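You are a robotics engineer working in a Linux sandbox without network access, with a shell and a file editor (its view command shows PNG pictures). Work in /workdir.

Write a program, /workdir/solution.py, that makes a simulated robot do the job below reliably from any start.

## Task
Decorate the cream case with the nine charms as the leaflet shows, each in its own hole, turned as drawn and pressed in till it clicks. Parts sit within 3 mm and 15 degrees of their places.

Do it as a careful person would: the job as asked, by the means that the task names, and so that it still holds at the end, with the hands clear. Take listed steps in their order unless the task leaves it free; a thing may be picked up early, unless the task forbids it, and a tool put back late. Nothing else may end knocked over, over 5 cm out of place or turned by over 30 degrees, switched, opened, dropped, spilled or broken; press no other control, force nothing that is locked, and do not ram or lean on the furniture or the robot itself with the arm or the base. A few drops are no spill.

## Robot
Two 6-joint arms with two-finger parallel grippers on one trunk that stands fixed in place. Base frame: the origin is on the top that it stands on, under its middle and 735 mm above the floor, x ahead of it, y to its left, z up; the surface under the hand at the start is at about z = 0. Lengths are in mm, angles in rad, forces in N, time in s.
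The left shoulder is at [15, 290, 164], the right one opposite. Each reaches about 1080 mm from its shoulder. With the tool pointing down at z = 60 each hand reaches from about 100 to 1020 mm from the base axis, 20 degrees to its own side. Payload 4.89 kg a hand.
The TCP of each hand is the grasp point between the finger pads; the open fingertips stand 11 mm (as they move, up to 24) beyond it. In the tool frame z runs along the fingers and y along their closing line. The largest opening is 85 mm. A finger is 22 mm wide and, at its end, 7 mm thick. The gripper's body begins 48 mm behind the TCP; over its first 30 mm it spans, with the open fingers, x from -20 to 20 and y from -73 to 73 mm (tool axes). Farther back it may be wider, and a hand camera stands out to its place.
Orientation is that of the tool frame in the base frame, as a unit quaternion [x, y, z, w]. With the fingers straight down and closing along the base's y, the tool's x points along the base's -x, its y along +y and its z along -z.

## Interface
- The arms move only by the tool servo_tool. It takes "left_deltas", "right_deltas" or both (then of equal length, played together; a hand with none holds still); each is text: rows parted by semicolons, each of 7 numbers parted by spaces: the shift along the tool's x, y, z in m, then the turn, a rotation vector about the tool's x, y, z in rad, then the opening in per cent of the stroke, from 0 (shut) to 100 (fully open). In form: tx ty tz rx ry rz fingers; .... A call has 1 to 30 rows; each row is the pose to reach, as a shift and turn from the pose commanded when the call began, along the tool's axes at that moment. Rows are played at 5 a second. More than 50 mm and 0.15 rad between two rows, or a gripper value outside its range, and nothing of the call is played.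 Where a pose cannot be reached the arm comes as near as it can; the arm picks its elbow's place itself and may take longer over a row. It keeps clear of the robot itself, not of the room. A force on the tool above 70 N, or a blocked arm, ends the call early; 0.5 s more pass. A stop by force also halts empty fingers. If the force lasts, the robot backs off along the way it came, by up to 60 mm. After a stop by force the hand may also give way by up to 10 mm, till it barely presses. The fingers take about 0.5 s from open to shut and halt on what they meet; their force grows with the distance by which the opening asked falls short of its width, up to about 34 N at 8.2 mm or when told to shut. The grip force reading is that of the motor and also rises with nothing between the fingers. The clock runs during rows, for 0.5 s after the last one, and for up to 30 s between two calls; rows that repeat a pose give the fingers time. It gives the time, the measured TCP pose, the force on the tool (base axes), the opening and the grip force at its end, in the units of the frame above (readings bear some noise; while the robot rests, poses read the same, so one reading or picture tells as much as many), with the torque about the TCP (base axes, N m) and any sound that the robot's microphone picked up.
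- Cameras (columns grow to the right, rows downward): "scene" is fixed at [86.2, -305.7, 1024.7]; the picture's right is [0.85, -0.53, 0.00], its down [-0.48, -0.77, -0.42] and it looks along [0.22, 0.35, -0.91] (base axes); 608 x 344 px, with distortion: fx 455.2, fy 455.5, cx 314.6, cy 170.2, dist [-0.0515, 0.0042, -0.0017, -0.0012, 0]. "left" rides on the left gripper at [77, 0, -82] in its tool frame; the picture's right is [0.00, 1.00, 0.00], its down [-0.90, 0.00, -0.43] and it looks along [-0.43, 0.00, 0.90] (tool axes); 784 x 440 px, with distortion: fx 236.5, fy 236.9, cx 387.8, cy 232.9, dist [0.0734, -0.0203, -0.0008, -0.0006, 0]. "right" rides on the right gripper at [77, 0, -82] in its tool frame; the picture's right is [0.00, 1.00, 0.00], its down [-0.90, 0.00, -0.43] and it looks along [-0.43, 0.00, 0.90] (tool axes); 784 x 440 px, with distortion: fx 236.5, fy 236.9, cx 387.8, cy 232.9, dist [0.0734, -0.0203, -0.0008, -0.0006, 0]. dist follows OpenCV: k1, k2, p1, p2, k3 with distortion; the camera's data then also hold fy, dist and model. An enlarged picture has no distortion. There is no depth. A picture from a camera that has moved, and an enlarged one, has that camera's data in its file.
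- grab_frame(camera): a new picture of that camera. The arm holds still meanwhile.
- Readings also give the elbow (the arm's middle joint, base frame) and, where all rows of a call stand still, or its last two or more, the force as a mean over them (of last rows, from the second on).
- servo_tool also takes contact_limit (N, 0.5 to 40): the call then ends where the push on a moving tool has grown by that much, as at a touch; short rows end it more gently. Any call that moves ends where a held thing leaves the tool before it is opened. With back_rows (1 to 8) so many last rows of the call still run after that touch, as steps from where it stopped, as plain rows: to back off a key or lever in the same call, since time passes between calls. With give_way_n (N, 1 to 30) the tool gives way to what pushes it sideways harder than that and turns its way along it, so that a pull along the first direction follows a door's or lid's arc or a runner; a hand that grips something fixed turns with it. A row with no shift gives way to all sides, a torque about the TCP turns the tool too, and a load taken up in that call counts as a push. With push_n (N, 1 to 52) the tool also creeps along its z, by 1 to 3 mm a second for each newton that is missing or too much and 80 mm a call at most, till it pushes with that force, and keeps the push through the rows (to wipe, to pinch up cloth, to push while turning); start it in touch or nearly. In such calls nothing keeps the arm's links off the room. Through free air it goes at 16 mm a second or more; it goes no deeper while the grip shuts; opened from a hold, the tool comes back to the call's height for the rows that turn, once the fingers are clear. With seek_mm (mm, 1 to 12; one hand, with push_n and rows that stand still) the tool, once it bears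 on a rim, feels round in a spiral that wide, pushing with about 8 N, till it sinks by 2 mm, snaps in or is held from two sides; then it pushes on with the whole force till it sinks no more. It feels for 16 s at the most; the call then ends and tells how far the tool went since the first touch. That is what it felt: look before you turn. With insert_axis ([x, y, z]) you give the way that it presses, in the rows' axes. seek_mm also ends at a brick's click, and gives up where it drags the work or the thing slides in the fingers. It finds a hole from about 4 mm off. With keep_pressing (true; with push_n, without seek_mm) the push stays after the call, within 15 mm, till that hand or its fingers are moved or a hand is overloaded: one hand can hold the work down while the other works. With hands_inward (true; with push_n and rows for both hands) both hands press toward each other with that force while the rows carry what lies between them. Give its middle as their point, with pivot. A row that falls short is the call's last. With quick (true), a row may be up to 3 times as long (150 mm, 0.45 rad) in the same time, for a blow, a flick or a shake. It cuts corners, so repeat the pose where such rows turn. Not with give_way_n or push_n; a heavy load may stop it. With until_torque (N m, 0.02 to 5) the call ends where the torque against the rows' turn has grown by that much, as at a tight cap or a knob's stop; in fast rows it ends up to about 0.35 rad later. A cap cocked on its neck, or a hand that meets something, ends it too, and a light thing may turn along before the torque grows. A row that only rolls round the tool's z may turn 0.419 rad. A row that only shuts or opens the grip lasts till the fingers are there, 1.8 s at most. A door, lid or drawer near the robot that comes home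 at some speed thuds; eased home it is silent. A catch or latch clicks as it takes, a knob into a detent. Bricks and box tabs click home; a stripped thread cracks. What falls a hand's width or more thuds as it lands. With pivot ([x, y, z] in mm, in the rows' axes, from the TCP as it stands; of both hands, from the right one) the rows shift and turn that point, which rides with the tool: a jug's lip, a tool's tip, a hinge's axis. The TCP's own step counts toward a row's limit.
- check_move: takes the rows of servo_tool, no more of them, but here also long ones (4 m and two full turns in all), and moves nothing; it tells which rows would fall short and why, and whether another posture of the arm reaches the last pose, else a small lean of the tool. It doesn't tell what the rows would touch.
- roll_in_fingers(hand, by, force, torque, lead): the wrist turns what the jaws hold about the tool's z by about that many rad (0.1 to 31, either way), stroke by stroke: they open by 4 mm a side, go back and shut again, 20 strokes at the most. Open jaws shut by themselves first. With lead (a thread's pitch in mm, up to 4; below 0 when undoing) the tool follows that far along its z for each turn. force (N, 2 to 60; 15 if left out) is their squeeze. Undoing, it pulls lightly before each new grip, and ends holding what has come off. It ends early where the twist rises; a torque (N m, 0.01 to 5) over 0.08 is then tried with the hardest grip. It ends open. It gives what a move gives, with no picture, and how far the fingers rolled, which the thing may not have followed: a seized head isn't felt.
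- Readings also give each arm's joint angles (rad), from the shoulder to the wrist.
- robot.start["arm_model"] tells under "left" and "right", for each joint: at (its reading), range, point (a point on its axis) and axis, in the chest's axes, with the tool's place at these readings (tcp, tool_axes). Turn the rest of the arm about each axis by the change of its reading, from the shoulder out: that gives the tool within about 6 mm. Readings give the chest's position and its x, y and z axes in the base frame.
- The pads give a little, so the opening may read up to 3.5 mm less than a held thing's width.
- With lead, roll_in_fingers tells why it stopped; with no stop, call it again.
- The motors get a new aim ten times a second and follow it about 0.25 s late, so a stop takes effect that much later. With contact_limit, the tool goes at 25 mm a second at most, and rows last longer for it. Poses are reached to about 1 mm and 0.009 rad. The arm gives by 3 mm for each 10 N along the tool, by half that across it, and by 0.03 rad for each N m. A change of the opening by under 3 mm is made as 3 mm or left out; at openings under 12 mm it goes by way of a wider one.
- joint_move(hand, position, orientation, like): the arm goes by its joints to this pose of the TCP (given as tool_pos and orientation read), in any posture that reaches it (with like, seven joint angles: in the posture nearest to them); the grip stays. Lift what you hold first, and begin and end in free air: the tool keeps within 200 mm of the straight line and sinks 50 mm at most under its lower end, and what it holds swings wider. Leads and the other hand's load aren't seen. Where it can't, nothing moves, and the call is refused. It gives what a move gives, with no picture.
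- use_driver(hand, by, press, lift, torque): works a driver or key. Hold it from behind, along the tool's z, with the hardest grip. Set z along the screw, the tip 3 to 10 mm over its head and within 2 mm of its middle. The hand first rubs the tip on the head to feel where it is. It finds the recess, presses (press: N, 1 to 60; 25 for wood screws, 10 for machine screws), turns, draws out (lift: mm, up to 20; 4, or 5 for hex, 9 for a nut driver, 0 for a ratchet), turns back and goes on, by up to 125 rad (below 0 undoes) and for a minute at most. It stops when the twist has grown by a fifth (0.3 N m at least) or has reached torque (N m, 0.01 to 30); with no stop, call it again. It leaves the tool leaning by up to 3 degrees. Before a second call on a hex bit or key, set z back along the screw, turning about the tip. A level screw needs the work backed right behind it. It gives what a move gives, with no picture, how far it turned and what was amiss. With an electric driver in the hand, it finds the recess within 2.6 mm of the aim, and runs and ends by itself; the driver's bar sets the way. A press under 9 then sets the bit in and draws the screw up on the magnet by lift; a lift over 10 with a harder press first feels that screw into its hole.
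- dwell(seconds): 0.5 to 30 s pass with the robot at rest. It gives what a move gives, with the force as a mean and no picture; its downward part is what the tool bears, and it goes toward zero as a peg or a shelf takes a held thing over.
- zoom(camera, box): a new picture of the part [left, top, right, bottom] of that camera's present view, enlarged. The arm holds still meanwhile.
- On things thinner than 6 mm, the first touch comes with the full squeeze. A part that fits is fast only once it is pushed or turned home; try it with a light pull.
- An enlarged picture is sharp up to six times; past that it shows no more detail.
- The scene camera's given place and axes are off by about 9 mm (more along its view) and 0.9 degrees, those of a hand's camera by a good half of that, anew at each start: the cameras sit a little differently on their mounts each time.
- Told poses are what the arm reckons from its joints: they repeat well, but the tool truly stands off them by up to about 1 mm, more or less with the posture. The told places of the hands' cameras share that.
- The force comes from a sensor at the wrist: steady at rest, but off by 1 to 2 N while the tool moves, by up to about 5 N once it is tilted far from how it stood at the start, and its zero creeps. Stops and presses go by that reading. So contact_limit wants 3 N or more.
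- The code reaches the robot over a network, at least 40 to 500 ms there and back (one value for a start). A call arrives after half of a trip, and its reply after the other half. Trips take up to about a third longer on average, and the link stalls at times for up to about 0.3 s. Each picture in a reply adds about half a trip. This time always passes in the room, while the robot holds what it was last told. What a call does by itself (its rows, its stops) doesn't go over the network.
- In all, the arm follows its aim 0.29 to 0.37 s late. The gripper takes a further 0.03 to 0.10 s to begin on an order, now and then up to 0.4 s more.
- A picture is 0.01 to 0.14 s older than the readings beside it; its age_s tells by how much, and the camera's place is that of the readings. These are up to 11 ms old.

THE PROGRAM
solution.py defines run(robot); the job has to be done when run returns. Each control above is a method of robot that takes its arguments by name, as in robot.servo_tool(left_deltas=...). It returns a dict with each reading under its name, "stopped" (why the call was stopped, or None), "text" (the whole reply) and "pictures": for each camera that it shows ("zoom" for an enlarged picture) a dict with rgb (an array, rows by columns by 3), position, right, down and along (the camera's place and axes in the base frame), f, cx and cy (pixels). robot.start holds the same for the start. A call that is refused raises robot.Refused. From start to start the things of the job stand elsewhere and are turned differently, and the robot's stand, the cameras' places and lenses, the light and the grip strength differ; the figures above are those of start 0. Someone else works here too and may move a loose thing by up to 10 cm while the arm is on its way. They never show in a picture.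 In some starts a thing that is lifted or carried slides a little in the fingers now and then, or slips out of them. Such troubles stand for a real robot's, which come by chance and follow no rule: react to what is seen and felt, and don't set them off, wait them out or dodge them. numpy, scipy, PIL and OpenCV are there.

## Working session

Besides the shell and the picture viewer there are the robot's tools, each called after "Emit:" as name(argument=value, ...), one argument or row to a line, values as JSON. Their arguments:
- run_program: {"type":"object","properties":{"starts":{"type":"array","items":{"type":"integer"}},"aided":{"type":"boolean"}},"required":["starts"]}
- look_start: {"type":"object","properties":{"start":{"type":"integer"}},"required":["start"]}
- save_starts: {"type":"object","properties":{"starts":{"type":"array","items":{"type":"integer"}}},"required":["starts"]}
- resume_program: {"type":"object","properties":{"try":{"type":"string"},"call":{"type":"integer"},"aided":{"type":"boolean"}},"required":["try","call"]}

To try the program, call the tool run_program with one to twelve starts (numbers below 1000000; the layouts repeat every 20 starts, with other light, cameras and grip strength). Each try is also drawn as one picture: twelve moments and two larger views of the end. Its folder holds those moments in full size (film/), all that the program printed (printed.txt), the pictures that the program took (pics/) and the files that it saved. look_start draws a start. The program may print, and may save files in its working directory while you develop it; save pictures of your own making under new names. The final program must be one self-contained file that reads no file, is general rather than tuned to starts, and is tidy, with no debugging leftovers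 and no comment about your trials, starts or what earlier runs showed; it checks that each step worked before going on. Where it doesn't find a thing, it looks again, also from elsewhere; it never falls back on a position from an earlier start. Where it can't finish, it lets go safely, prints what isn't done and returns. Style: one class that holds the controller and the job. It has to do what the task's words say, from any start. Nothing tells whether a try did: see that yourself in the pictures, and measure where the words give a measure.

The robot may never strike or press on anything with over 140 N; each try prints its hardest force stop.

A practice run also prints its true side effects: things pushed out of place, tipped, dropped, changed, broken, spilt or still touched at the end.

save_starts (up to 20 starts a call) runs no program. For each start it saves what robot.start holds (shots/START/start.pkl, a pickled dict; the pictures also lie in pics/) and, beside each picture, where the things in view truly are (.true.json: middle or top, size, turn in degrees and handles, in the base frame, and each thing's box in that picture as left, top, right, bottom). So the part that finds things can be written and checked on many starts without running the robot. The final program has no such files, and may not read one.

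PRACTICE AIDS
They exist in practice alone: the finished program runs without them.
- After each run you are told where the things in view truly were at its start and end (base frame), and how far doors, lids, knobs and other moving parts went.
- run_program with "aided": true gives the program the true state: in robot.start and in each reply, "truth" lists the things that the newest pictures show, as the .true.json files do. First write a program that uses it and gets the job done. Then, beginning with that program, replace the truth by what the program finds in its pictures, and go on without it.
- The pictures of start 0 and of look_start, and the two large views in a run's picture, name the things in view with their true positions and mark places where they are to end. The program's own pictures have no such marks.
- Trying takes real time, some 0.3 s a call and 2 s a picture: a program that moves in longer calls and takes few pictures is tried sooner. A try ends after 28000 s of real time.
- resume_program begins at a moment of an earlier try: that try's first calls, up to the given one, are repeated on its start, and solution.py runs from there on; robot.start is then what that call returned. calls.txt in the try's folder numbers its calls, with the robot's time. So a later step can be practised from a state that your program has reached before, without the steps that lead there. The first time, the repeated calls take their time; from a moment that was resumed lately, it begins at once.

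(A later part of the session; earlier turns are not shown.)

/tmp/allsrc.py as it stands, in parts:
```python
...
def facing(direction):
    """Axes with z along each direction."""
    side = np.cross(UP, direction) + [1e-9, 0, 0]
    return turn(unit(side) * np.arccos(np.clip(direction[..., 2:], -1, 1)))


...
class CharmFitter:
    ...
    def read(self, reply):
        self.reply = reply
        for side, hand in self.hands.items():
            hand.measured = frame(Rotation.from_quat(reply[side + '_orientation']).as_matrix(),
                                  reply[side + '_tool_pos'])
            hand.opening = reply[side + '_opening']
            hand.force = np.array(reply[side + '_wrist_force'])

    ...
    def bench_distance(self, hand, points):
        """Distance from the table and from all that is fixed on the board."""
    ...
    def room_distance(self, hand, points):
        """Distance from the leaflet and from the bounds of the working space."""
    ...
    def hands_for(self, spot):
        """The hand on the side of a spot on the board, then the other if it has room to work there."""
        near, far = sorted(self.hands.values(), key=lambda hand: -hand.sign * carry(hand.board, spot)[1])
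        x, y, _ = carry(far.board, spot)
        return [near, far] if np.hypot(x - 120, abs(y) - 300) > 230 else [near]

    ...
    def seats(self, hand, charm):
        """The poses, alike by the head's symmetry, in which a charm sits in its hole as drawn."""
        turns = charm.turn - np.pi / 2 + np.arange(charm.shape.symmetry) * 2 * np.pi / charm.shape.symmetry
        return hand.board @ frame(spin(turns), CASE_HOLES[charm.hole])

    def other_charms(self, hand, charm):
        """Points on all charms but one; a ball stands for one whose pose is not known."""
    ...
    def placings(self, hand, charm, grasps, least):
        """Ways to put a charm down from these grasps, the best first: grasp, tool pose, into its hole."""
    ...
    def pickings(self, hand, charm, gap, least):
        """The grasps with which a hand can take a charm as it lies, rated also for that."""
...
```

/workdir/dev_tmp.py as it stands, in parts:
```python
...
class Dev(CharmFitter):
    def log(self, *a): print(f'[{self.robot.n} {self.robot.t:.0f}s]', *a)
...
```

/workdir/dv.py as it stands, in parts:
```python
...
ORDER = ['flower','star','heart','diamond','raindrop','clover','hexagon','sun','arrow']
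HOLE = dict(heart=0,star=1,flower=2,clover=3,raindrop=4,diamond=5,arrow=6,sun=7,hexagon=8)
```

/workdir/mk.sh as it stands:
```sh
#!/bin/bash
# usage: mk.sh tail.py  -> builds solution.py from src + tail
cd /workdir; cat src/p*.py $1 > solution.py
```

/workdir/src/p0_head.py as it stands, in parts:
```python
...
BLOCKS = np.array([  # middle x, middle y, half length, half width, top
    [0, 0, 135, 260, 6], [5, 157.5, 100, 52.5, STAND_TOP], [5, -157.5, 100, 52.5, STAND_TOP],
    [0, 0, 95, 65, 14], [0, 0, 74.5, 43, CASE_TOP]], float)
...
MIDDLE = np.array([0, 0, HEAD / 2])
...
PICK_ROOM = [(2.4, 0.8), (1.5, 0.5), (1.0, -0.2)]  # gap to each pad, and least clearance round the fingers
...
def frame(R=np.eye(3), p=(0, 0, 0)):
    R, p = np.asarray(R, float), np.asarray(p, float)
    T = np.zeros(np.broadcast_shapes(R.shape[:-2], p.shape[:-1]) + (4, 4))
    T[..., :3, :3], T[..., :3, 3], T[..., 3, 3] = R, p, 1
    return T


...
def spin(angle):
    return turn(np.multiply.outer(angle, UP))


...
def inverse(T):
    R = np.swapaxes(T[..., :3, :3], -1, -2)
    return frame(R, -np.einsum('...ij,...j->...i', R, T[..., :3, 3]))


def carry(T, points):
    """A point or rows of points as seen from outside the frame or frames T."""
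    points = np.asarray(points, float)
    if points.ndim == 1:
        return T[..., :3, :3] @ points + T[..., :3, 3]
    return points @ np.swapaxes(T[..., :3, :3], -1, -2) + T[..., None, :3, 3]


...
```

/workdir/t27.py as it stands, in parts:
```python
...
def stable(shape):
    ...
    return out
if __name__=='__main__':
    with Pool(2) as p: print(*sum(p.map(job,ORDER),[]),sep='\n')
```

```bash
cd /workdir; export OMP_NUM_THREADS=1 OPENBLAS_NUM_THREADS=1; ./mk.sh dev_job.py; cat dv.py; cat > t44.py <<'E'
# Monte-Carlo: random stable poses anywhere on the bench -> is there a plan?
from t27 import *
import sys
ST={k:stable(c.charms[k].shape) for k in ORDER}
def top(p):
    z=0
    for x,y,hx,hy,t in BLOCKS:
        if abs(p[0]-x)<hx and abs(p[1]-y)<hy: z=max(z,t)
    return z
def one(seed):
    r=np.random.default_rng(seed); k=ORDER[r.integers(9)]; ch=c.charms[k]
    bx,by=r.uniform(290,350),r.uniform(-55,55)
    for h in c.hands.values(): h.board=frame(np.eye(3),[bx,by,0])
    h=c.hands['right']; c.leaflet=frame(np.eye(3),[bx+190,by-50,0])
    for k2 in ORDER:
        o=c.charms[k2]; o.hole=HOLE[k2]; o.spots=[]; o.pose=inverse(h.board)@c.seats(h,o)[0] if ORDER.index(k2)<ORDER.index(k) else None
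    while True:
        w=np.array([n for u,n in ST[k]],float); u=ST[k][r.choice(len(w),p=w/w.sum())][0]*[r.choice([-1,1]),1,1]
        R=spin(r.uniform(0,7))@facing(u).T; p=r.uniform([-190,-330],[160,330]) if seed%2 else r.uniform([-110,-130],[110,130])
        ch.pose=frame(R,[*p,top(p)-(ch.shape.points@R.T)[:,2].min()]); P=carry(h.board@ch.pose,ch.shape.points)
        oth=c.other_charms(h,ch)
        if c.bench_distance(h,P).min()>-0.1 and c.room_distance(h,P).min()>0 and (not len(oth) or cKDTree(oth).query(P)[0].min()>1.5): break
    ch.spots=[carry(ch.pose,MIDDLE)]; res='NONE'
    for gap,least in PICK_ROOM:
        for h in c.hands_for(ch.spots[0]):
            g=c.pickings(h,ch,gap,least); q=next(c.placings(h,ch,g,0.8),None) if len(g) else None
            if q is not None: res=f'{gap}'; break
        if res!='NONE': break
    return res,k,np.degrees(np.arccos(u[2])),ch.spots[0],carry(h.board,ch.spots[0])
if __name__=='__main__':
    with Pool(2) as p: R=p.map(one,range(int(sys.argv[1])),8)
    import collections; print(collections.Counter(r[0] for r in R))
    for r in R:
        if r[0]=='NONE': print(r[1],round(r[2]),r[3].round(),r[4].round()[:2])
E
time timeout 550 python t44.py 500
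```

```text
# offline helpers
import pickle, glob, json, sys, time, numpy as np, cv2
from types import SimpleNamespace
G = {}
def load_src():
    src = ''.join(open(f).read() for f in sorted(glob.glob('/workdir/src/p*.py')))
    if 'def charm_shape' not in src: src += '\ndef charm_shape(kind): return None\n'
    open('/tmp/allsrc.py', 'w').write(src)
    exec(compile(src, '/tmp/allsrc.py', 'exec'), G)
    return G
def load_run(folder):
    S, T, H, leaflet = pickle.load(open(folder + '/shots.pkl', 'rb'))
    views = []
    for d in S:
        v = SimpleNamespace(**d); v.rgb = d['rgb'].astype(np.float32); views.append(v)
    return views, T, H, leaflet
def fake_fitter(start):
    st = pickle.load(open(f'/workdir/shots/{start % 20}/start.pkl', 'rb'))
    robot = SimpleNamespace(start=st)
    c = G['CharmFitter'](robot)
    c.note = lambda *a: print(*a)
    return c
def save(name, img):
    cv2.imwrite('/workdir/v/' + name, cv2.cvtColor(np.clip(img, 0, 255).astype(np.uint8), cv2.COLOR_RGB2BGR))
FULL = ['006_start0','007_start1','009_start2','007_start3','009_start4','009_start5','009_start6','009_start7','007_start8','009_start9','009_start10','008_start11','010_start12','010_start13','010_start14','010_start15','010_start16','011_start17','008_start18','010_start19']
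def as_view(d):
    v = SimpleNamespace(**d); v.rgb = d['rgb'].astype(np.float32); return v
def overlay(shape, pose, near, size=260):
    g = G; im = np.ascontiguousarray(np.clip(near.rgb, 0, 255)); im = cv2.resize(im, None, fx=2, fy=2)
    if pose is not None:
        eye = near.pose[:3, 3]
        e = shape.eyes.query(g['unit'](pose[:3, :3].T @ (eye - g['carry'](pose, g['MIDDLE']))))[1]
        P, Tn, L, O = [c[e] for c in shape.edges]
        for p, l, o in zip(g['close_pixels'](near, g['carry'](pose, P)), L, O):
            if l > 0: cv2.circle(im, (int(2*p[1]+1), int(2*p[0]+1)), 3, (0, 255, 0) if o else (0, 255, 255), -1)
        for p in g['close_pixels'](near, g['carry'](pose, shape.peg[:12])): cv2.circle(im, (int(2*p[1]+1), int(2*p[0]+1)), 2, (255, 0, 255), -1)
    return cv2.resize(im[100:-100, 100:-100], (size, size), interpolation=cv2.INTER_AREA)
def truth_error(shape, pose, t):
    g = G
    lo, hi = shape.outline.min(0), shape.outline.max(0)
    best = None
    for flip, P in enumerate((pose, pose @ g['FLIP'])):
        tilt = np.degrees(np.arccos(np.clip(P[2, 2], -1, 1)))
        for k in range(shape.symmetry):
            Q = P @ g['frame'](g['spin'](k * 2 * np.pi / shape.symmetry))
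            c = g['carry'](Q, [*((lo + hi) / 2), 2.0])
            yaw = np.degrees(np.arctan2(Q[1, 0], Q[0, 0]))
            dy = (yaw - t['yaw'] + 180) % 360 - 180
            e = np.linalg.norm(c - t['centre']) + abs(tilt - t.get('tilt', 0)) / 5 + abs(dy) / 20
            if best is None or e < best[0]: best = (e, flip, c - t['centre'], tilt - t.get('tilt', 0), dy)
    return best
ORDER = ['flower','star','heart','diamond','raindrop','clover','hexagon','sun','arrow']
HOLE = dict(heart=0,star=1,flower=2,clover=3,raindrop=4,diamond=5,arrow=6,sun=7,hexagon=8)
Counter({'2.4': 495, '1.5': 2, '1.0': 2, 'NONE': 1})
diamond 90 [ 29. -56.  20.] [341. -26.]
real	1m0.144s
user	1m53.852s
sys	0m0.897s
```

```bash
cd /workdir; cat src/p3_scene.py
```

```text
    # ---------------------------------------------------------------- board and leaflet

    def match_pattern(self, view, points, expected, around, spans, steps):
        """The flat pose at which points best show the expected brightness and warmth, and its score."""
        colours = opponent(cv2.GaussianBlur(view.rgb, (0, 0), 1.0))
        features = np.dstack([colours[..., 0], colours[..., 2]])
        expected = unit((expected - expected.mean(0)).T).T
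        best, spans, steps = np.array(around, float), np.array(spans, float), np.array(steps, float)
        for _ in range(3):
            trials = best + grid(*[np.arange(-span, span + step / 2, step) for span, step in zip(spans, steps)])
            scores = []
            for part in np.array_split(trials, len(trials) // 3000 + 1):
                poses = frame(spin(part[:, 2]), part * [1, 1, 0])
                seen = sample(features, project(view, carry(poses, points)))
                seen -= seen.mean(1, keepdims=True)
                scores.append(((seen * expected).sum(1) / (np.linalg.norm(seen, axis=1) + 0.2)).mean(1))
            scores = np.concatenate(scores)
            best, spans, steps = trials[scores.argmax()], 1.5 * steps, steps / 4
        return frame(spin(best[2]), best * [1, 1, 0]), scores.max()

    def find_board(self, hand):
        points, expected = [], []
        for xs, ys, z, look in (
                ([-68, -30, 0, 25, 68], [-36, -11, 11, 36], CASE_TOP, (1.0, 0.5)),
                ([-70, -35, 0, 35, 70], [-58, 58], 14, (-1.0, 0)), ([-89, 89], [-50, -25, 0, 25, 50], 14, (-1.0, 0)),
                ([-88, -55, -15, 25, 65, 98], [-203, -157, -112, 112, 157, 203], STAND_TOP, (0.4, 1.0)),
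                ([-88, -45, 0, 45, 88], [-222, -92, -76, 76, 92, 222], 6, (0, 0)),
                ([-108, 118], [-200, -160, -120, -40, 0, 40, 120, 160, 200], 6, (0, 0))):
            points.extend(grid(xs, ys, [z]))
            expected.extend([look] * (len(xs) * len(ys)))
        for x, y in ((340, 0), (300, 120), (300, -120)):
            if self.travel(hand, frame(pointing_down(0, 0.25), [x, y, 330]), STROKE):
                view = self.picture(hand)
                board, score = self.match_pattern(view, np.array(points), np.array(expected), (x - 40, y, 0),
                                                  (150, 180, 0.5), (10, 10, 0.1))
                if score > 0.75:
                    for each in self.hands.values():
                        each.board = board
                    return
        raise Trouble('the board with the case is not to be seen')

    @staticmethod
    def leaflet_face():
        """The leaflet's face in its standing frame: x up the page, y to the left."""
        return frame(turn([0, LEAFLET_LEAN - np.pi / 2, 0]))

    def find_leaflet(self, hand):
        points, expected = [], []
        for left, up, width, height, shade in LEAFLET_DRAWINGS:
            inside = np.vstack([grid(np.linspace(-0.38, 0.38, 4) * height, [4 - width / 2, width / 2 - 4], [0]),
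                                grid([height / 2 - 4, 5 - height / 2], [-0.3 * width, 0.3 * width], [0])])
            outside = np.vstack([grid(np.linspace(-0.38, 0.38, 4) * height, [-5 - width / 2, width / 2 + 5], [0]),
                                 grid([height / 2 + 5, -8 - height / 2], [-0.3 * width, 0.3 * width], [0])])
            points.extend(np.vstack([inside, outside]) + [up, left, 0])
            expected.extend([(-shade, 1.0)] * len(inside) + [(0.0, 0.0)] * len(outside))
        points = carry(self.leaflet_face(), points)
        x, y = hand.board[:2, 3]
        for aside in (0, 130, -130):
            if self.travel(hand, frame(pointing_down(0, -0.3), [x + 60, y + aside, 300]), STROKE):
                leaflet, score = self.match_pattern(self.picture(hand), points, np.array(expected),
                                                    (x + 220, y + aside, 0), (110, 220, 0.42), (6, 6, 0.07))
                if score > 0.62:
                    self.leaflet = leaflet
                    return
        raise Trouble('the leaflet is not to be seen')

    def read_plan(self, view, panel):
        """Take each charm's hole and turn from the drawing from above; tells whether all are plain."""
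        step = 0.25
        image, points, _ = rectify(view, panel, 66, 44, step)
        colours = opponent(image)
        ground = np.median(colours[130:-130, 100:-100], (0, 1))
        places, turns = [], []
        for charm in self.charms.values():
            angles = np.radians(np.arange(0, 360 / charm.shape.symmetry, 15))
            matches = []
            for angle in angles:
                cells = grid(*[np.arange(-32, 33) * step / LEAFLET_SCALE] * 2, [0]) @ spin(angle - np.pi / 2)
                inside = np.clip(0.5 - outline_distance(charm.shape, cells), 0, 1).reshape(65, 65, 1)
                drawing = np.float32(inside * (opponent(np.array(COLOURS[charm.kind], float)) - ground))
                matches.append(cv2.matchTemplate(colours, drawing, cv2.TM_CCOEFF_NORMED) + 0.004 * (angle == 0))
            k, i, j = np.unravel_index(np.argmax(matches), np.shape(matches))
            places.append(carry(inverse(panel), points[i + 32, j + 32]))
            turns.append(angles[k])
        drawn, holes = [(p - np.mean(p, 0))[:, :2] for p in (np.array(places) / LEAFLET_SCALE, CASE_HOLES)]
        apart = np.linalg.norm(drawn[:, None] - holes, axis=-1)
        rows, columns = linear_sum_assignment(apart)
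        for charm, hole, angle in zip(self.charms.values(), columns, turns):
            charm.hole, charm.turn = hole, angle
        return apart[rows, columns].max() < 7

    def read_leaflet(self, hand):
        left, up = LEAFLET_DRAWINGS[-1][:2]
        panel = self.leaflet @ self.leaflet_face() @ frame(p=[up, left, 0])
        for back, aside, height in ((70, -30, 250), (60, -90, 230), (70, 20, 250), (40, -60, 290), (90, -120, 210)):
            if (self.travel(hand, self.leaflet @ frame(pointing_down(0, -0.85), [-back, aside, height]), STROKE)
                    and self.read_plan(self.zoom(hand, panel[:3, 3], 70), panel)):
                return
        raise Trouble('the leaflet cannot be read')

    def find_rims(self, view, plane, half_x, half_y, radius):
        """The middles of round rims of one radius on a plane, in the plane's frame."""
        step = 0.25
        image, points, covered = rectify(view, plane, half_x, half_y, step)
        gx, gy = slopes(opponent(image) * np.float32([1, 2, 3]), 1.0)
        xx, xy, yy = (gx * gx).sum(-1), (gx * gy).sum(-1), (gy * gy).sum(-1)
        rim = np.zeros(covered.shape, np.float32)
        for a in np.arange(16) * np.pi / 16:
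            c, s = float(np.cos(a)), float(np.sin(a))
            across = np.maximum(xx * c * c + 2 * xy * c * s + yy * s * s, 0)
            edge = np.maximum(np.sqrt(across) - np.sqrt(np.maximum(xx + yy - across, 0)), 0) * covered
            for reach in (radius / step, -radius / step):
                shift = np.float32([[1, 0, reach * c], [0, 1, reach * s]])
                rim += cv2.warpAffine(edge / (edge + 0.05), shift, rim.shape[::-1]) / 32
        spots = []
        for i, j in np.argwhere((rim == cv2.dilate(rim, np.ones((25, 25)))) & (rim > 0.33)):
            near = np.s_[max(i - 4, 0):i + 5, max(j - 4, 0):j + 5]
            weight = np.maximum(rim[near] - 0.8 * rim[i, j], 0)
            spots.append(np.tensordot(weight, points[near], 2) / weight.sum())
        spots = np.reshape(spots, (-1, 3))
        return carry(inverse(plane), spots[~self.behind_gripper(view, spots, 4)])[:, :2]

    def find_holes(self, view, board):
        """The pixels at which the holes of the case show in a view, and which of them were seen."""
        plane = board @ frame(p=[0, 0, CASE_TOP])
        holes, spots = CASE_HOLES[:, :2], self.find_rims(view, plane, 88, 50, CASE_HOLE_RADIUS)
        trials = [spot + scale * (holes - hole) for scale in (0.94, 1, 1.06) for hole in holes for spot in spots
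                  if np.linalg.norm(spot - hole) < 22]
        if not trials:
            return np.zeros((len(holes), 2)), np.zeros(len(holes), bool)
        tree, terms = cKDTree(spots), np.c_[holes, np.ones(len(holes))]
        guess = max(trials, key=lambda trial: np.exp(-(tree.query(trial)[0] / 3.5) ** 2).sum())
        for limit in (4.5, 3, 1.5):
            distance, nearest = tree.query(guess)
            seen = distance < limit
            if seen.sum() > 4:
                guess = terms @ np.linalg.lstsq(terms[seen], spots[nearest[seen]], rcond=None)[0]
        return project(view, carry(plane, np.c_[spots[nearest], np.zeros(len(holes))])), seen & (seen.sum() > 6)

    def fit_mount(self, views, guess):
        """The camera's mount and the board's pose that agree with views of the case, or None."""
        def unpack(x):
            return MOUNT @ frame(turn(x[3:6]), x[:3]), guess @ frame(spin(x[9]), x[6:9])

        def residuals(x):
            mount, board = unpack(x)
            errors = [x[:3] / 8, x[3:6] / 0.015, x[6:8] / 30, x[8:9] / 1.5, x[9:] / 0.1]
            for view, (pixels, seen) in zip(views, found):
                view.pose = view.tool @ mount
                errors.append((project(view, carry(board, CASE_HOLES)) - pixels)[seen].ravel())
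            return np.concatenate(errors)

        x = np.zeros(10)
        for _ in range(2):
            found = [self.find_holes(view, unpack(x)[1]) for view in views]
            if sum(seen.any() for _, seen in found) < 5:
                return None
            x = least_squares(residuals, x, x_scale='jac').x
            x = least_squares(residuals, x, loss='cauchy', x_scale='jac').x
            error = np.quantile(np.abs(residuals(x)[10:]), 0.8)
        return unpack(x) if error < 2 else None

    def calibrate(self, hand):
        """Fit the camera's mount and the board's pose to pictures of the holes in the case."""
        self.park(self.other(hand))
        top = carry(hand.board, [-12, 0, CASE_TOP])
        for extra in (0, 20, 40):
            views = []
            for yaw, pitch, ahead, aside, height in CALIBRATION_VIEWS:
                yaw *= -hand.sign * (1 - extra / 100)
                place = top + spin(yaw) @ [ahead, -aside * hand.sign, height + extra]
                if self.travel(hand, frame(pointing_down(yaw, pitch), place), STROKE):
                    views.append(self.zoom(hand, top, 78))
            fit = self.fit_mount(views, hand.board)
            if fit:
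                hand.mount, hand.board = fit
                return
        raise Trouble(f'the {hand.side} camera cannot be calibrated on the case')

    def view_points(self, hand, target, count, taken=()):
        """Go to poses from which the camera sees a point from different sides; yields at each."""
        options = [(yaw, offset) for yaw in np.radians(np.arange(-180, 180, 30))
                   for offset in ((-62, 0), (12, 62), (12, -62), (-45, 55), (-45, -55), (5, 0))]
        floor = TRAVEL_HEIGHT + TIP - hand.mount[2, 3]
        eyes = np.array([[*(target + spin(yaw) @ [*offset, 0])[:2], floor] for yaw, offset in options])
        axes = np.array([pointing_down(yaw) for yaw, _ in options])
        poses = frame(axes, eyes - axes @ hand.mount[:3, 3])
        usable = self.arm_margin(hand, poses, TRAVEL_OPENING + 6) > 0
        roll = self.joints(hand, poses)[0][:, 5]
        directions = unit(eyes - target)
        low = target + grid([-7, 7], [-7, 7], [-3])
        blocked = np.array([self.behind_bench(hand, eye, low).mean() for eye in eyes])
        taken, failures = list(taken), 0
        while count and usable.any() and failures < 14:
            apart = np.arccos(np.clip(directions @ np.array(taken).T, -1, 1)).min(1) if taken else 0
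            effort = np.abs(roll - self.joints(hand, hand.commanded[None])[0][0, 5])
            merit = np.minimum(apart, 0.75) - 0.1 * effort - 0.4 * blocked - 0.15 * (directions[:, 2] > 0.97)
            best = np.where(usable, merit, -np.inf).argmax()
            usable[best] = False
            if self.travel(hand, poses[best], TRAVEL_OPENING):
                taken.append(directions[best])
                count -= 1
                yield directions[best]
            else:
                failures += 1
                usable &= np.linalg.norm(poses[:, :3, 3] - poses[best, :3, 3], axis=1) > 25

    def rise(self):
        """Lift both hands above the height of the leaflet and draw them back."""
        for hand in self.hands.values():
            p = hand.commanded[:3, 3]
            high = frame(hand.commanded[:3, :3], [p[0], p[1], max(p[2], 330)])
            back = frame(high[:3, :3], [min(p[0], 340), p[1], high[2, 3]])
            if not self.play(hand, self.line(hand.commanded, [high, back])):
                raise Trouble(f'the {hand.side} hand cannot draw back')
```

View /workdir/runs/026_start35/film.png

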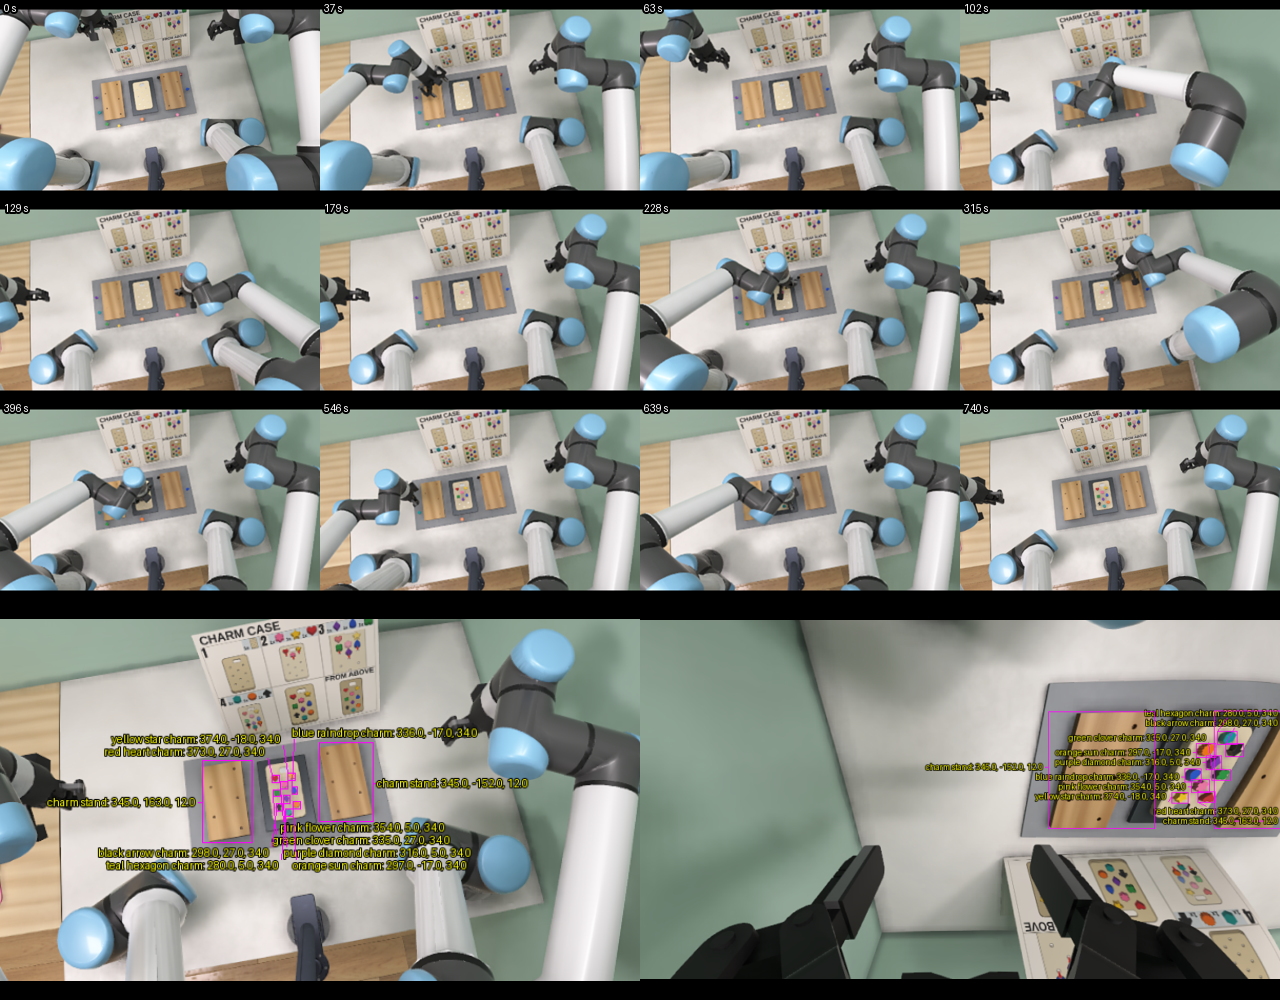

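Emit:
run_program(
  starts=[20,21,22,23,24,25],
  aided=true,
)

```text
start 20: the program ran to its end; ended at 567 s after 498 calls; force stops 0; side effects: none; picture: runs/029_start20/film.png
truly, at the start (base frame, mm): yellow star charm middle [282.0, 242.0, 12.0], turned 9.0 degrees; pink flower charm middle [209.0, 171.0, 12.0], turned -147.0 degrees; green clover charm middle [403.0, 223.0, 14.0], turned 154.0 degrees; blue raindrop charm middle [336.0, -214.0, 12.0], turned 176.0 degrees; purple diamond charm middle [413.0, 261.0, 12.0], turned -107.0 degrees; black arrow charm middle [451.0, -161.0, 14.0], turned 54.0 degrees; orange sun charm middle [240.0, 264.0, 12.0], turned 103.0 degrees; teal hexagon charm middle [215.0, -19.0, 12.0], turned 46.0 degrees; charm case leaflet middle [642.0, -65.0, 133.0], turned -84.0 degrees; cream charm case middle [340.0, 5.0, 25.0], turned -90.0 degrees; steel case form middle [340.0, 5.0, 17.0], turned -90.0 degrees; charm case board middle [340.0, 5.0, 3.0], turned -90.0 degrees; charm stand middle [345.0, 163.0, 12.0], turned -90.0 degrees; charm stand middle [345.0, -152.0, 12.0], turned -90.0 degrees
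truly, at the end (base frame, mm): red heart charm middle [373.0, 27.0, 34.0], turned -90.0 degrees; yellow star charm middle [372.0, -17.0, 34.0], turned 56.0 degrees; pink flower charm middle [354.0, 5.0, 34.0], turned -91.0 degrees; green clover charm middle [335.0, 27.0, 34.0], turned 4.0 degrees; blue raindrop charm middle [336.0, -17.0, 34.0], turned -89.0 degrees; purple diamond charm middle [316.0, 5.0, 34.0], turned -90.0 degrees; black arrow charm middle [298.0, 27.0, 34.0], turned -89.0 degrees; orange sun charm middle [297.0, -17.0, 34.0], turned -60.0 degrees; teal hexagon charm middle [280.0, 5.0, 34.0], turned -32.0 degrees; charm stand middle [345.0, 163.0, 12.0], turned -90.0 degrees; charm stand middle [345.0, -152.0, 12.0], turned -90.0 degrees

start 21: the program ran to its end; ended at 688 s after 510 calls; force stops 0; side effects: none; picture: runs/029_start21/film.png
truly, at the start (base frame, mm): red heart charm middle [458.0, -139.0, 12.0], turned -89.0 degrees; yellow star charm middle [219.0, -81.0, 12.0], turned -177.0 degrees; pink flower charm middle [218.0, -202.0, 12.0], turned -48.0 degrees; green clover charm middle [355.0, 255.0, 12.0], turned 100.0 degrees; blue raindrop charm middle [394.0, -229.0, 12.0], turned -164.0 degrees; purple diamond charm middle [222.0, 228.0, 12.0], turned -69.0 degrees; black arrow charm middle [276.0, -269.0, 6.0], turned 43.0 degrees; orange sun charm middle [206.0, 151.0, 12.0], turned -34.0 degrees; teal hexagon charm middle [233.0, 99.0, 12.0], turned -32.0 degrees; charm case leaflet middle [637.0, -70.0, 133.0], turned -89.0 degrees; cream charm case middle [340.0, 5.0, 25.0], turned -90.0 degrees; steel case form middle [340.0, 5.0, 17.0], turned -90.0 degrees; charm case board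 middle [340.0, 5.0, 3.0], turned -90.0 degrees; charm stand middle [345.0, -152.0, 12.0], turned -90.0 degrees; charm stand middle [345.0, 163.0, 12.0], turned -90.0 degrees
truly, at the end (base frame, mm): red heart charm middle [373.0, 27.0, 34.0], turned -89.0 degrees; yellow star charm middle [373.0, -16.0, 34.0], turned -17.0 degrees; pink flower charm middle [354.0, 5.0, 34.0], turned -145.0 degrees; green clover charm middle [335.0, 27.0, 34.0], turned -179.0 degrees; blue raindrop charm middle [336.0, -17.0, 34.0], turned -89.0 degrees; purple diamond charm middle [316.0, 5.0, 34.0], turned -90.0 degrees; black arrow charm middle [298.0, 27.0, 34.0], turned -89.0 degrees; orange sun charm middle [297.0, -17.0, 34.0], turned -92.0 degrees; teal hexagon charm middle [280.0, 5.0, 34.0], turned 30.0 degrees; charm stand middle [345.0, -152.0, 12.0], turned -90.0 degrees; charm stand middle [345.0, 163.0, 12.0], turned -90.0 degrees

start 22: the program ran to its end; ended at 887 s after 763 calls; force stops 0; side effects: none; picture: runs/029_start22/film.png
truly, at the start (base frame, mm): red heart charm middle [418.0, -133.0, 12.0], turned -147.0 degrees; blue raindrop charm middle [419.0, -174.0, 12.0], turned 100.0 degrees; purple diamond charm middle [406.0, 250.0, 12.0], turned 37.0 degrees; black arrow charm middle [276.0, -249.0, 12.0], turned 40.0 degrees; orange sun charm middle [362.0, 303.0, 6.0], turned 78.0 degrees; teal hexagon charm middle [283.0, 247.0, 12.0], turned -116.0 degrees; charm case leaflet middle [558.0, 59.0, 133.0], turned -86.0 degrees; cream charm case middle [290.0, 5.0, 25.0], turned -90.0 degrees; charm stand middle [295.0, 163.0, 12.0], turned -90.0 degrees; steel case form middle [290.0, 5.0, 17.0], turned -90.0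 degrees; charm case board middle [290.0, 5.0, 3.0], turned -90.0 degrees
truly, at the end (base frame, mm): red heart charm middle [323.0, 27.0, 34.0], turned -90.0 degrees; yellow star charm middle [323.0, -17.0, 34.0], turned 128.0 degrees; pink flower charm middle [304.0, 5.0, 34.0], turned -90.0 degrees; green clover charm middle [285.0, 27.0, 34.0], turned 89.0 degrees; blue raindrop charm middle [286.0, -17.0, 34.0], turned -91.0 degrees; purple diamond charm middle [266.0, 5.0, 34.0], turned -90.0 degrees; black arrow charm middle [248.0, 27.0, 34.0], turned -91.0 degrees; orange sun charm middle [247.0, -17.0, 34.0], turned -120.0 degrees; teal hexagon charm middle [230.0, 6.0, 34.0], turned 149.0 degrees; charm stand middle [295.0, -152.0, 12.0], turned -90.0 degrees; charm stand middle [295.0, 163.0, 12.0], turned -90.0 degrees

start 23: the program ran to its end; ended at 707 s after 552 calls; force stops 0; side effects: none; picture: runs/029_start23/film.png
truly, at the start (base frame, mm): red heart charm middle [404.0, -238.0, 12.0], turned -68.0 degrees; yellow star charm middle [258.0, 270.0, 6.0], turned -178.0 degrees; pink flower charm middle [227.0, 155.0, 12.0], turned 106.0 degrees; green clover charm middle [387.0, 252.0, 12.0], turned 165.0 degrees; blue raindrop charm middle [491.0, -50.0, 6.0], turned -54.0 degrees; purple diamond charm middle [425.0, 130.0, 20.0], turned -30.0 degrees; black arrow charm middle [360.0, -298.0, 6.0], turned 76.0 degrees; orange sun charm middle [250.0, 225.0, 12.0], turned 178.0 degrees; teal hexagon charm middle [352.0, 252.0, 12.0], turned 28.0 degrees; charm case leaflet middle [615.0, 52.0, 133.0], turned -91.0 degrees; charm stand middle [345.0, 162.0, 12.0], turned -90.0 degrees; cream charm case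 middle [340.0, 5.0, 25.0], turned -90.0 degrees; steel case form middle [340.0, 5.0, 17.0], turned -90.0 degrees; charm case board middle [340.0, 5.0, 3.0], turned -90.0 degrees; charm stand middle [345.0, -153.0, 12.0], turned -90.0 degrees
truly, at the end (base frame, mm): red heart charm middle [374.0, 27.0, 34.0], turned -89.0 degrees; yellow star charm middle [374.0, -16.0, 34.0], turned -18.0 degrees; pink flower charm middle [355.0, 5.0, 34.0], turned 32.0 degrees; green clover charm middle [336.0, 27.0, 34.0], turned 90.0 degrees; blue raindrop charm middle [336.0, -17.0, 34.0], turned -89.0 degrees; purple diamond charm middle [317.0, 5.0, 34.0], turned 90.0 degrees; black arrow charm middle [298.0, 27.0, 34.0], turned -90.0 degrees; orange sun charm middle [297.0, -17.0, 34.0], turned 2.0 degrees; teal hexagon charm middle [281.0, 5.0, 34.0], turned -29.0 degrees; charm stand middle [345.0, 162.0, 12.0], turned -90.0 degrees; charm stand middle [345.0, -153.0, 12.0], turned -90.0 degrees

start 24: the program ran to its end; ended at 627 s after 534 calls; force stops 0; side effects: none; picture: runs/029_start24/film.png
truly, at the start (base frame, mm): red heart charm middle [273.0, -217.0, 6.0], turned -48.0 degrees; yellow star charm middle [235.0, 286.0, 12.0], turned -119.0 degrees; pink flower charm middle [156.0, 110.0, 12.0], turned 171.0 degrees; green clover charm middle [211.0, -40.0, 12.0], turned 152.0 degrees; blue raindrop charm middle [433.0, -128.0, 5.0], turned 16.0 degrees; purple diamond charm middle [183.0, 245.0, 12.0], turned -79.0 degrees; black arrow charm middle [414.0, -95.0, 12.0], turned -9.0 degrees; orange sun charm middle [322.0, 297.0, 12.0], turned -18.0 degrees; teal hexagon charm middle [272.0, 149.0, 12.0], turned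 105.0 degrees; charm case leaflet middle [581.0, 47.0, 133.0], turned -88.0 degrees; charm stand middle [295.0, 212.0, 12.0], turned -90.0 degrees; cream charm case middle [290.0, 55.0, 25.0], turned -90.0 degrees; steel case form middle [290.0, 55.0, 17.0], turned -90.0 degrees; charm case board middle [290.0, 55.0, 3.0], turned -90.0 degrees
truly, at the end (base frame, mm): red heart charm middle [323.0, 77.0, 34.0], turned -93.0 degrees; yellow star charm middle [322.0, 32.0, 34.0], turned 126.0 degrees; pink flower charm middle [304.0, 55.0, 34.0], turned 151.0 degrees; green clover charm middle [285.0, 77.0, 34.0], turned 179.0 degrees; blue raindrop charm middle [286.0, 33.0, 34.0], turned -90.0 degrees; purple diamond charm middle [266.0, 55.0, 34.0], turned -90.0 degrees; black arrow charm middle [248.0, 77.0, 34.0], turned -90.0 degrees; orange sun charm middle [247.0, 33.0, 34.0], turned -29.0 degrees; teal hexagon charm middle [230.0, 55.0, 34.0], turned 91.0 degrees; charm stand middle [295.0, 212.0, 12.0], turned -90.0 degrees; charm stand middle [295.0, -103.0, 12.0], turned -90.0 degrees

start 25: the program ran to its end; ended at 676 s after 498 calls; force stops 0; side effects: none; picture: runs/029_start25/film.png
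truly, at the start (base frame, mm): red heart charm middle [493.0, -177.0, 5.0], turned 87.0 degrees; yellow star charm middle [338.0, 245.0, 12.0], turned 167.0 degrees; pink flower charm middle [249.0, -211.0, 14.0], turned -158.0 degrees; green clover charm middle [457.0, 240.0, 12.0], turned 66.0 degrees; blue raindrop charm middle [360.0, -245.0, 12.0], turned -145.0 degrees; purple diamond charm middle [212.0, 51.0, 12.0], turned -137.0 degrees; black arrow charm middle [401.0, -245.0, 12.0], turned 165.0 degrees; orange sun charm middle [195.0, 108.0, 6.0], turned -160.0 degrees; teal hexagon charm middle [230.0, 209.0, 12.0], turned 24.0 degrees; charm case leaflet middle [642.0, 45.0, 133.0], turned -84.0 degrees; cream charm case middle [340.0, 5.0, 25.0], turned -90.0 degrees; steel case form middle [340.0, 5.0, 17.0], turned -90.0 degrees; charm case board middle [340.0, 5.0, 3.0], turned -90.0 degrees; charm stand middle [345.0, 163.0, 12.0], turned -90.0 degrees; charm stand middle [345.0, -152.0, 12.0], turned -90.0 degrees
truly, at the end (base frame, mm): red heart charm middle [373.0, 27.0, 34.0], turned -90.0 degrees; yellow star charm middle [374.0, -16.0, 34.0], turned -17.0 degrees; pink flower charm middle [354.0, 5.0, 34.0], turned 90.0 degrees; green clover charm middle [335.0, 27.0, 34.0], turned 93.0 degrees; blue raindrop charm middle [336.0, -17.0, 34.0], turned -92.0 degrees; purple diamond charm middle [316.0, 5.0, 34.0], turned -90.0 degrees; black arrow charm middle [298.0, 27.0, 34.0], turned -91.0 degrees; orange sun charm middle [297.0, -17.0, 34.0], turned -90.0 degrees; teal hexagon charm middle [280.0, 5.0, 34.0], turned -30.0 degrees; charm stand middle [345.0, -152.0, 12.0], turned -90.0 degrees; charm stand middle [345.0, 163.0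, 12.0], turned -90.0 degrees
```

```bash
cd /workdir; python lg.py runs/029_* | cut -c1-330; grep -c NOSNAP runs/029_*/log.txt
```

```text
== runs/029_start20
256 raindrop 0: t88 r st50 w17.4 g0.2 l4 s90 r0.7 gap1.5 DOWN 0.5 [-1.3  1.6 -0.5] => False
All nine charms are pressed in.
END he0 st2 fl-1 cl4 ra1 di0 ar1 su0 he-2 done 9 tries 10 cpu 52
== runs/029_start21
246 raindrop 0: t0 r HOLE w14.5 g4.8 l0 s0 r5.0 GNONE => False it has moved
263 raindrop 1: NOTFOUND S S t36 r HOLE w18.6 g1.6 l7 s30 r1.9 => True
All nine charms are pressed in.
END he1 st1 fl5 cl1 ra1 di0 ar1 su-2 he0 done 9 tries 10 cpu 55
== runs/029_start22
143 flower 2: t28 r HOLE w18.1 g2.0 l18 s10 r2.9 [165 False {} to go [ 7.1 71.3 -9.2] F [ 0.2 0.3 -0.5] op 0.0 row 7 (right hand): the held thing left the tool] => False it slipped out of the fingers
320 diamond 0: [322 False {} to go [ 3. -0.4 0.4] F [-0.9 0.7 -0.3] op 26.0] t3 l HOLE w12.0 g5.0 l3 s0 r5.5 [346 False {} to go [-40.8 -72.4 -9.2] F [-0.6 0.2 -1.6] op 0.0 row 14 (left hand): the held thing left the tool] => False it slipped out of the fingers
346 diamond 1: S S t40 l HOLE w19.1 g-3.0 l40 s0 r1.4 [393 False {} to go [ 0.2 0. -0.3] F [-1.7 1.7 -1. ] op 0.0 row 1 (left hand): the held thing left the tool] => False the fingers did not close on it as they should
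395 diamond 2: NOTFOUND S S t40 l st30 w12.0 g2.6 l33 s70 r1.3 DOWN -0.4 [-1.1  1.  -1. ] => False
All nine charms are pressed in.
END he0 st2 fl0 cl-1 ra-1 di0 ar-1 su0 he-1 done 9 tries 17 cpu 76
== runs/029_start23
All nine charms are pressed in.
END he1 st0 fl2 cl0 ra1 di0 ar0 su2 he1 done 9 tries 12 cpu 55
== runs/029_start24
213 diamond 0: [215 False {} to go [3.1 0.9 1.3] F [-0.4 -0.8 0.8] op 26.0] t90 l st53 w8.0 g2.4 l22 s90 r0.7 gap1.0 DOWN -1.5 [ 2.  -1.3  2. ] => False
281 raindrop 0: t37 nb r HOLE w15.4 g-0.5 l13 s40 r1.9 SEEK => False
All nine charms are pressed in.
END he-3 st0 fl1 cl-1 ra0 di0 ar0 su1 he1 done 9 tries 11 cpu 55
== runs/029_start25
326 clover 0: [328 False {} to go [ 3.1 -1.1 -0.3] F [ 0. -0.7 0.3] op 26.0] t1 l HOLE w15.6 g5.0 l1 s0 r6.1 => True
All nine charms are pressed in.
END he0 st1 fl0 cl3 ra-2 di0 ar-1 su0 he0 done 9 tries 10 cpu 52
runs/029_start20/log.txt:0
runs/029_start21/log.txt:0
runs/029_start22/log.txt:0
runs/029_start23/log.txt:0
runs/029_start24/log.txt:0
runs/029_start25/log.txt:0
```

```bash
cd /workdir; cat > t45.py <<'E'
import sys,re,glob,collections
rows=[]
for f in sorted(sum([glob.glob(a) for a in sys.argv[1:]],[])):
    try: L=open(f+'/log.txt').read().splitlines()
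    except: continue
    ap=None
    for l in L:
        s=re.sub(r'^\[.*?\] +','',l)
        if s.startswith('ATTEMPT'): kind=s.split()[1]; ap=None; ev=[]
        elif s.startswith('approach'): w=s.split(); ap=(float(w[8]),w[2],w[6],w[10],w[12])
        elif s.startswith('glance held') and ap:
            tn=float(re.search(r'turn ([\d.]+)',s).group(1))
            if tn>9: ev.append(f'turn{tn:.0f}')
        elif s.startswith('RESULT') and ap:
            r=s.split(' ',2)[2].strip(); rows.append((ap[0],kind,ap[1:],ev,r,f[5:]))
rows.sort(key=lambda r:r[0])
import numpy as np
for lo,hi in ((-9,0),(0,1),(1,2),(2,3),(3,4),(4,9)):
    R=[r for r in rows if lo<=r[0]<hi]; print(lo,hi,len(R),collections.Counter(r[4][6:30] if r[4][6:] else ('redo' if r[4]=='False' and r[2][0]=='HOLE' else 'ok') for r in R), 'turned',sum(bool(r[3]) for r in R))
for r in rows:
    if r[0]<1: print(*r)
E
python t45.py 'runs/02[0-69]*'
```

```text
-9 0 7 Counter({'ok': 4, 'the fingers did not clos': 2, 'redo': 1}) turned 0
0 1 16 Counter({'ok': 15, 'the fingers did not clos': 1}) turned 0
1 2 39 Counter({'ok': 35, 'redo': 3, 'it is not to be seen bet': 1}) turned 3
2 3 43 Counter({'ok': 42, 'it slipped out of the fi': 1}) turned 1
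3 4 106 Counter({'ok': 100, 'the fingers did not clos': 2, 'it slipped out of the fi': 2, 'redo': 1, 'the fingers met somethin': 1}) turned 3
4 9 188 Counter({'ok': 151, 'its peg does not find th': 15, 'it slipped out of the fi': 9, 'redo': 7, 'it has moved': 5, 'the fingers met somethin': 1}) turned 4
-3.0 diamond ('HOLE', '19.1', '40', '0') [] False the fingers did not close on it as they should 029_start22
-0.8 heart ('HOLE', '16.3', '24', '10') [] True 022_start7
-0.6 heart ('HOLE', '16.7', '9', '0') [] True 025_start12
-0.6 heart ('HOLE', '16.7', '8', '0') [] False the fingers did not close on it as they should 026_start32
-0.6 raindrop ('HOLE', '14.7', '18', '30') [] True 029_start20
-0.5 raindrop ('HOLE', '15.4', '13', '40') [] False 029_start24
-0.2 arrow ('HOLE', '18.3', '23', '30') [] True 029_start20
0.1 heart ('HOLE', '16.8', '26', '20') [] True 023_start13
0.1 heart ('HOLE', '17.3', '31', '0') [] True 029_start24
0.2 raindrop ('st50', '17.4', '4', '90') [] False 029_start20
0.4 raindrop ('HOLE', '15.4', '12', '40') [] True 022_start4
0.4 star ('HOLE', '18.2', '21', '50') [] True 024_start17
0.5 arrow ('HOLE', '18.3', '21', '30') [] True 021_start0
0.5 arrow ('st100', '18.3', '53', '130') [] False the fingers did not close on it as they should 022_start3
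0.5 raindrop ('HOLE', '15.4', '37', '0') [] True 023_start10
0.5 star ('HOLE', '18.3', '16', '30') [] True 029_start23
0.6 heart ('HOLE', '16.7', '43', '0') [] True 025_start15
0.6 heart ('HOLE', '16.7', '43', '0') [] True 026_start35
0.6 heart ('HOLE', '16.7', '43', '0') [] True 029_start25
0.7 star ('st90', '18.2', '30', '120') [] False 024_start11
0.8 flower ('HOLE', '17.9', '14', '40') [] True 022_start6
0.8 heart ('HOLE', '17.9', '30', '0') [] True 025_start16
0.9 heart ('HOLE', '17.9', '19', '10') [] True 029_start23
```

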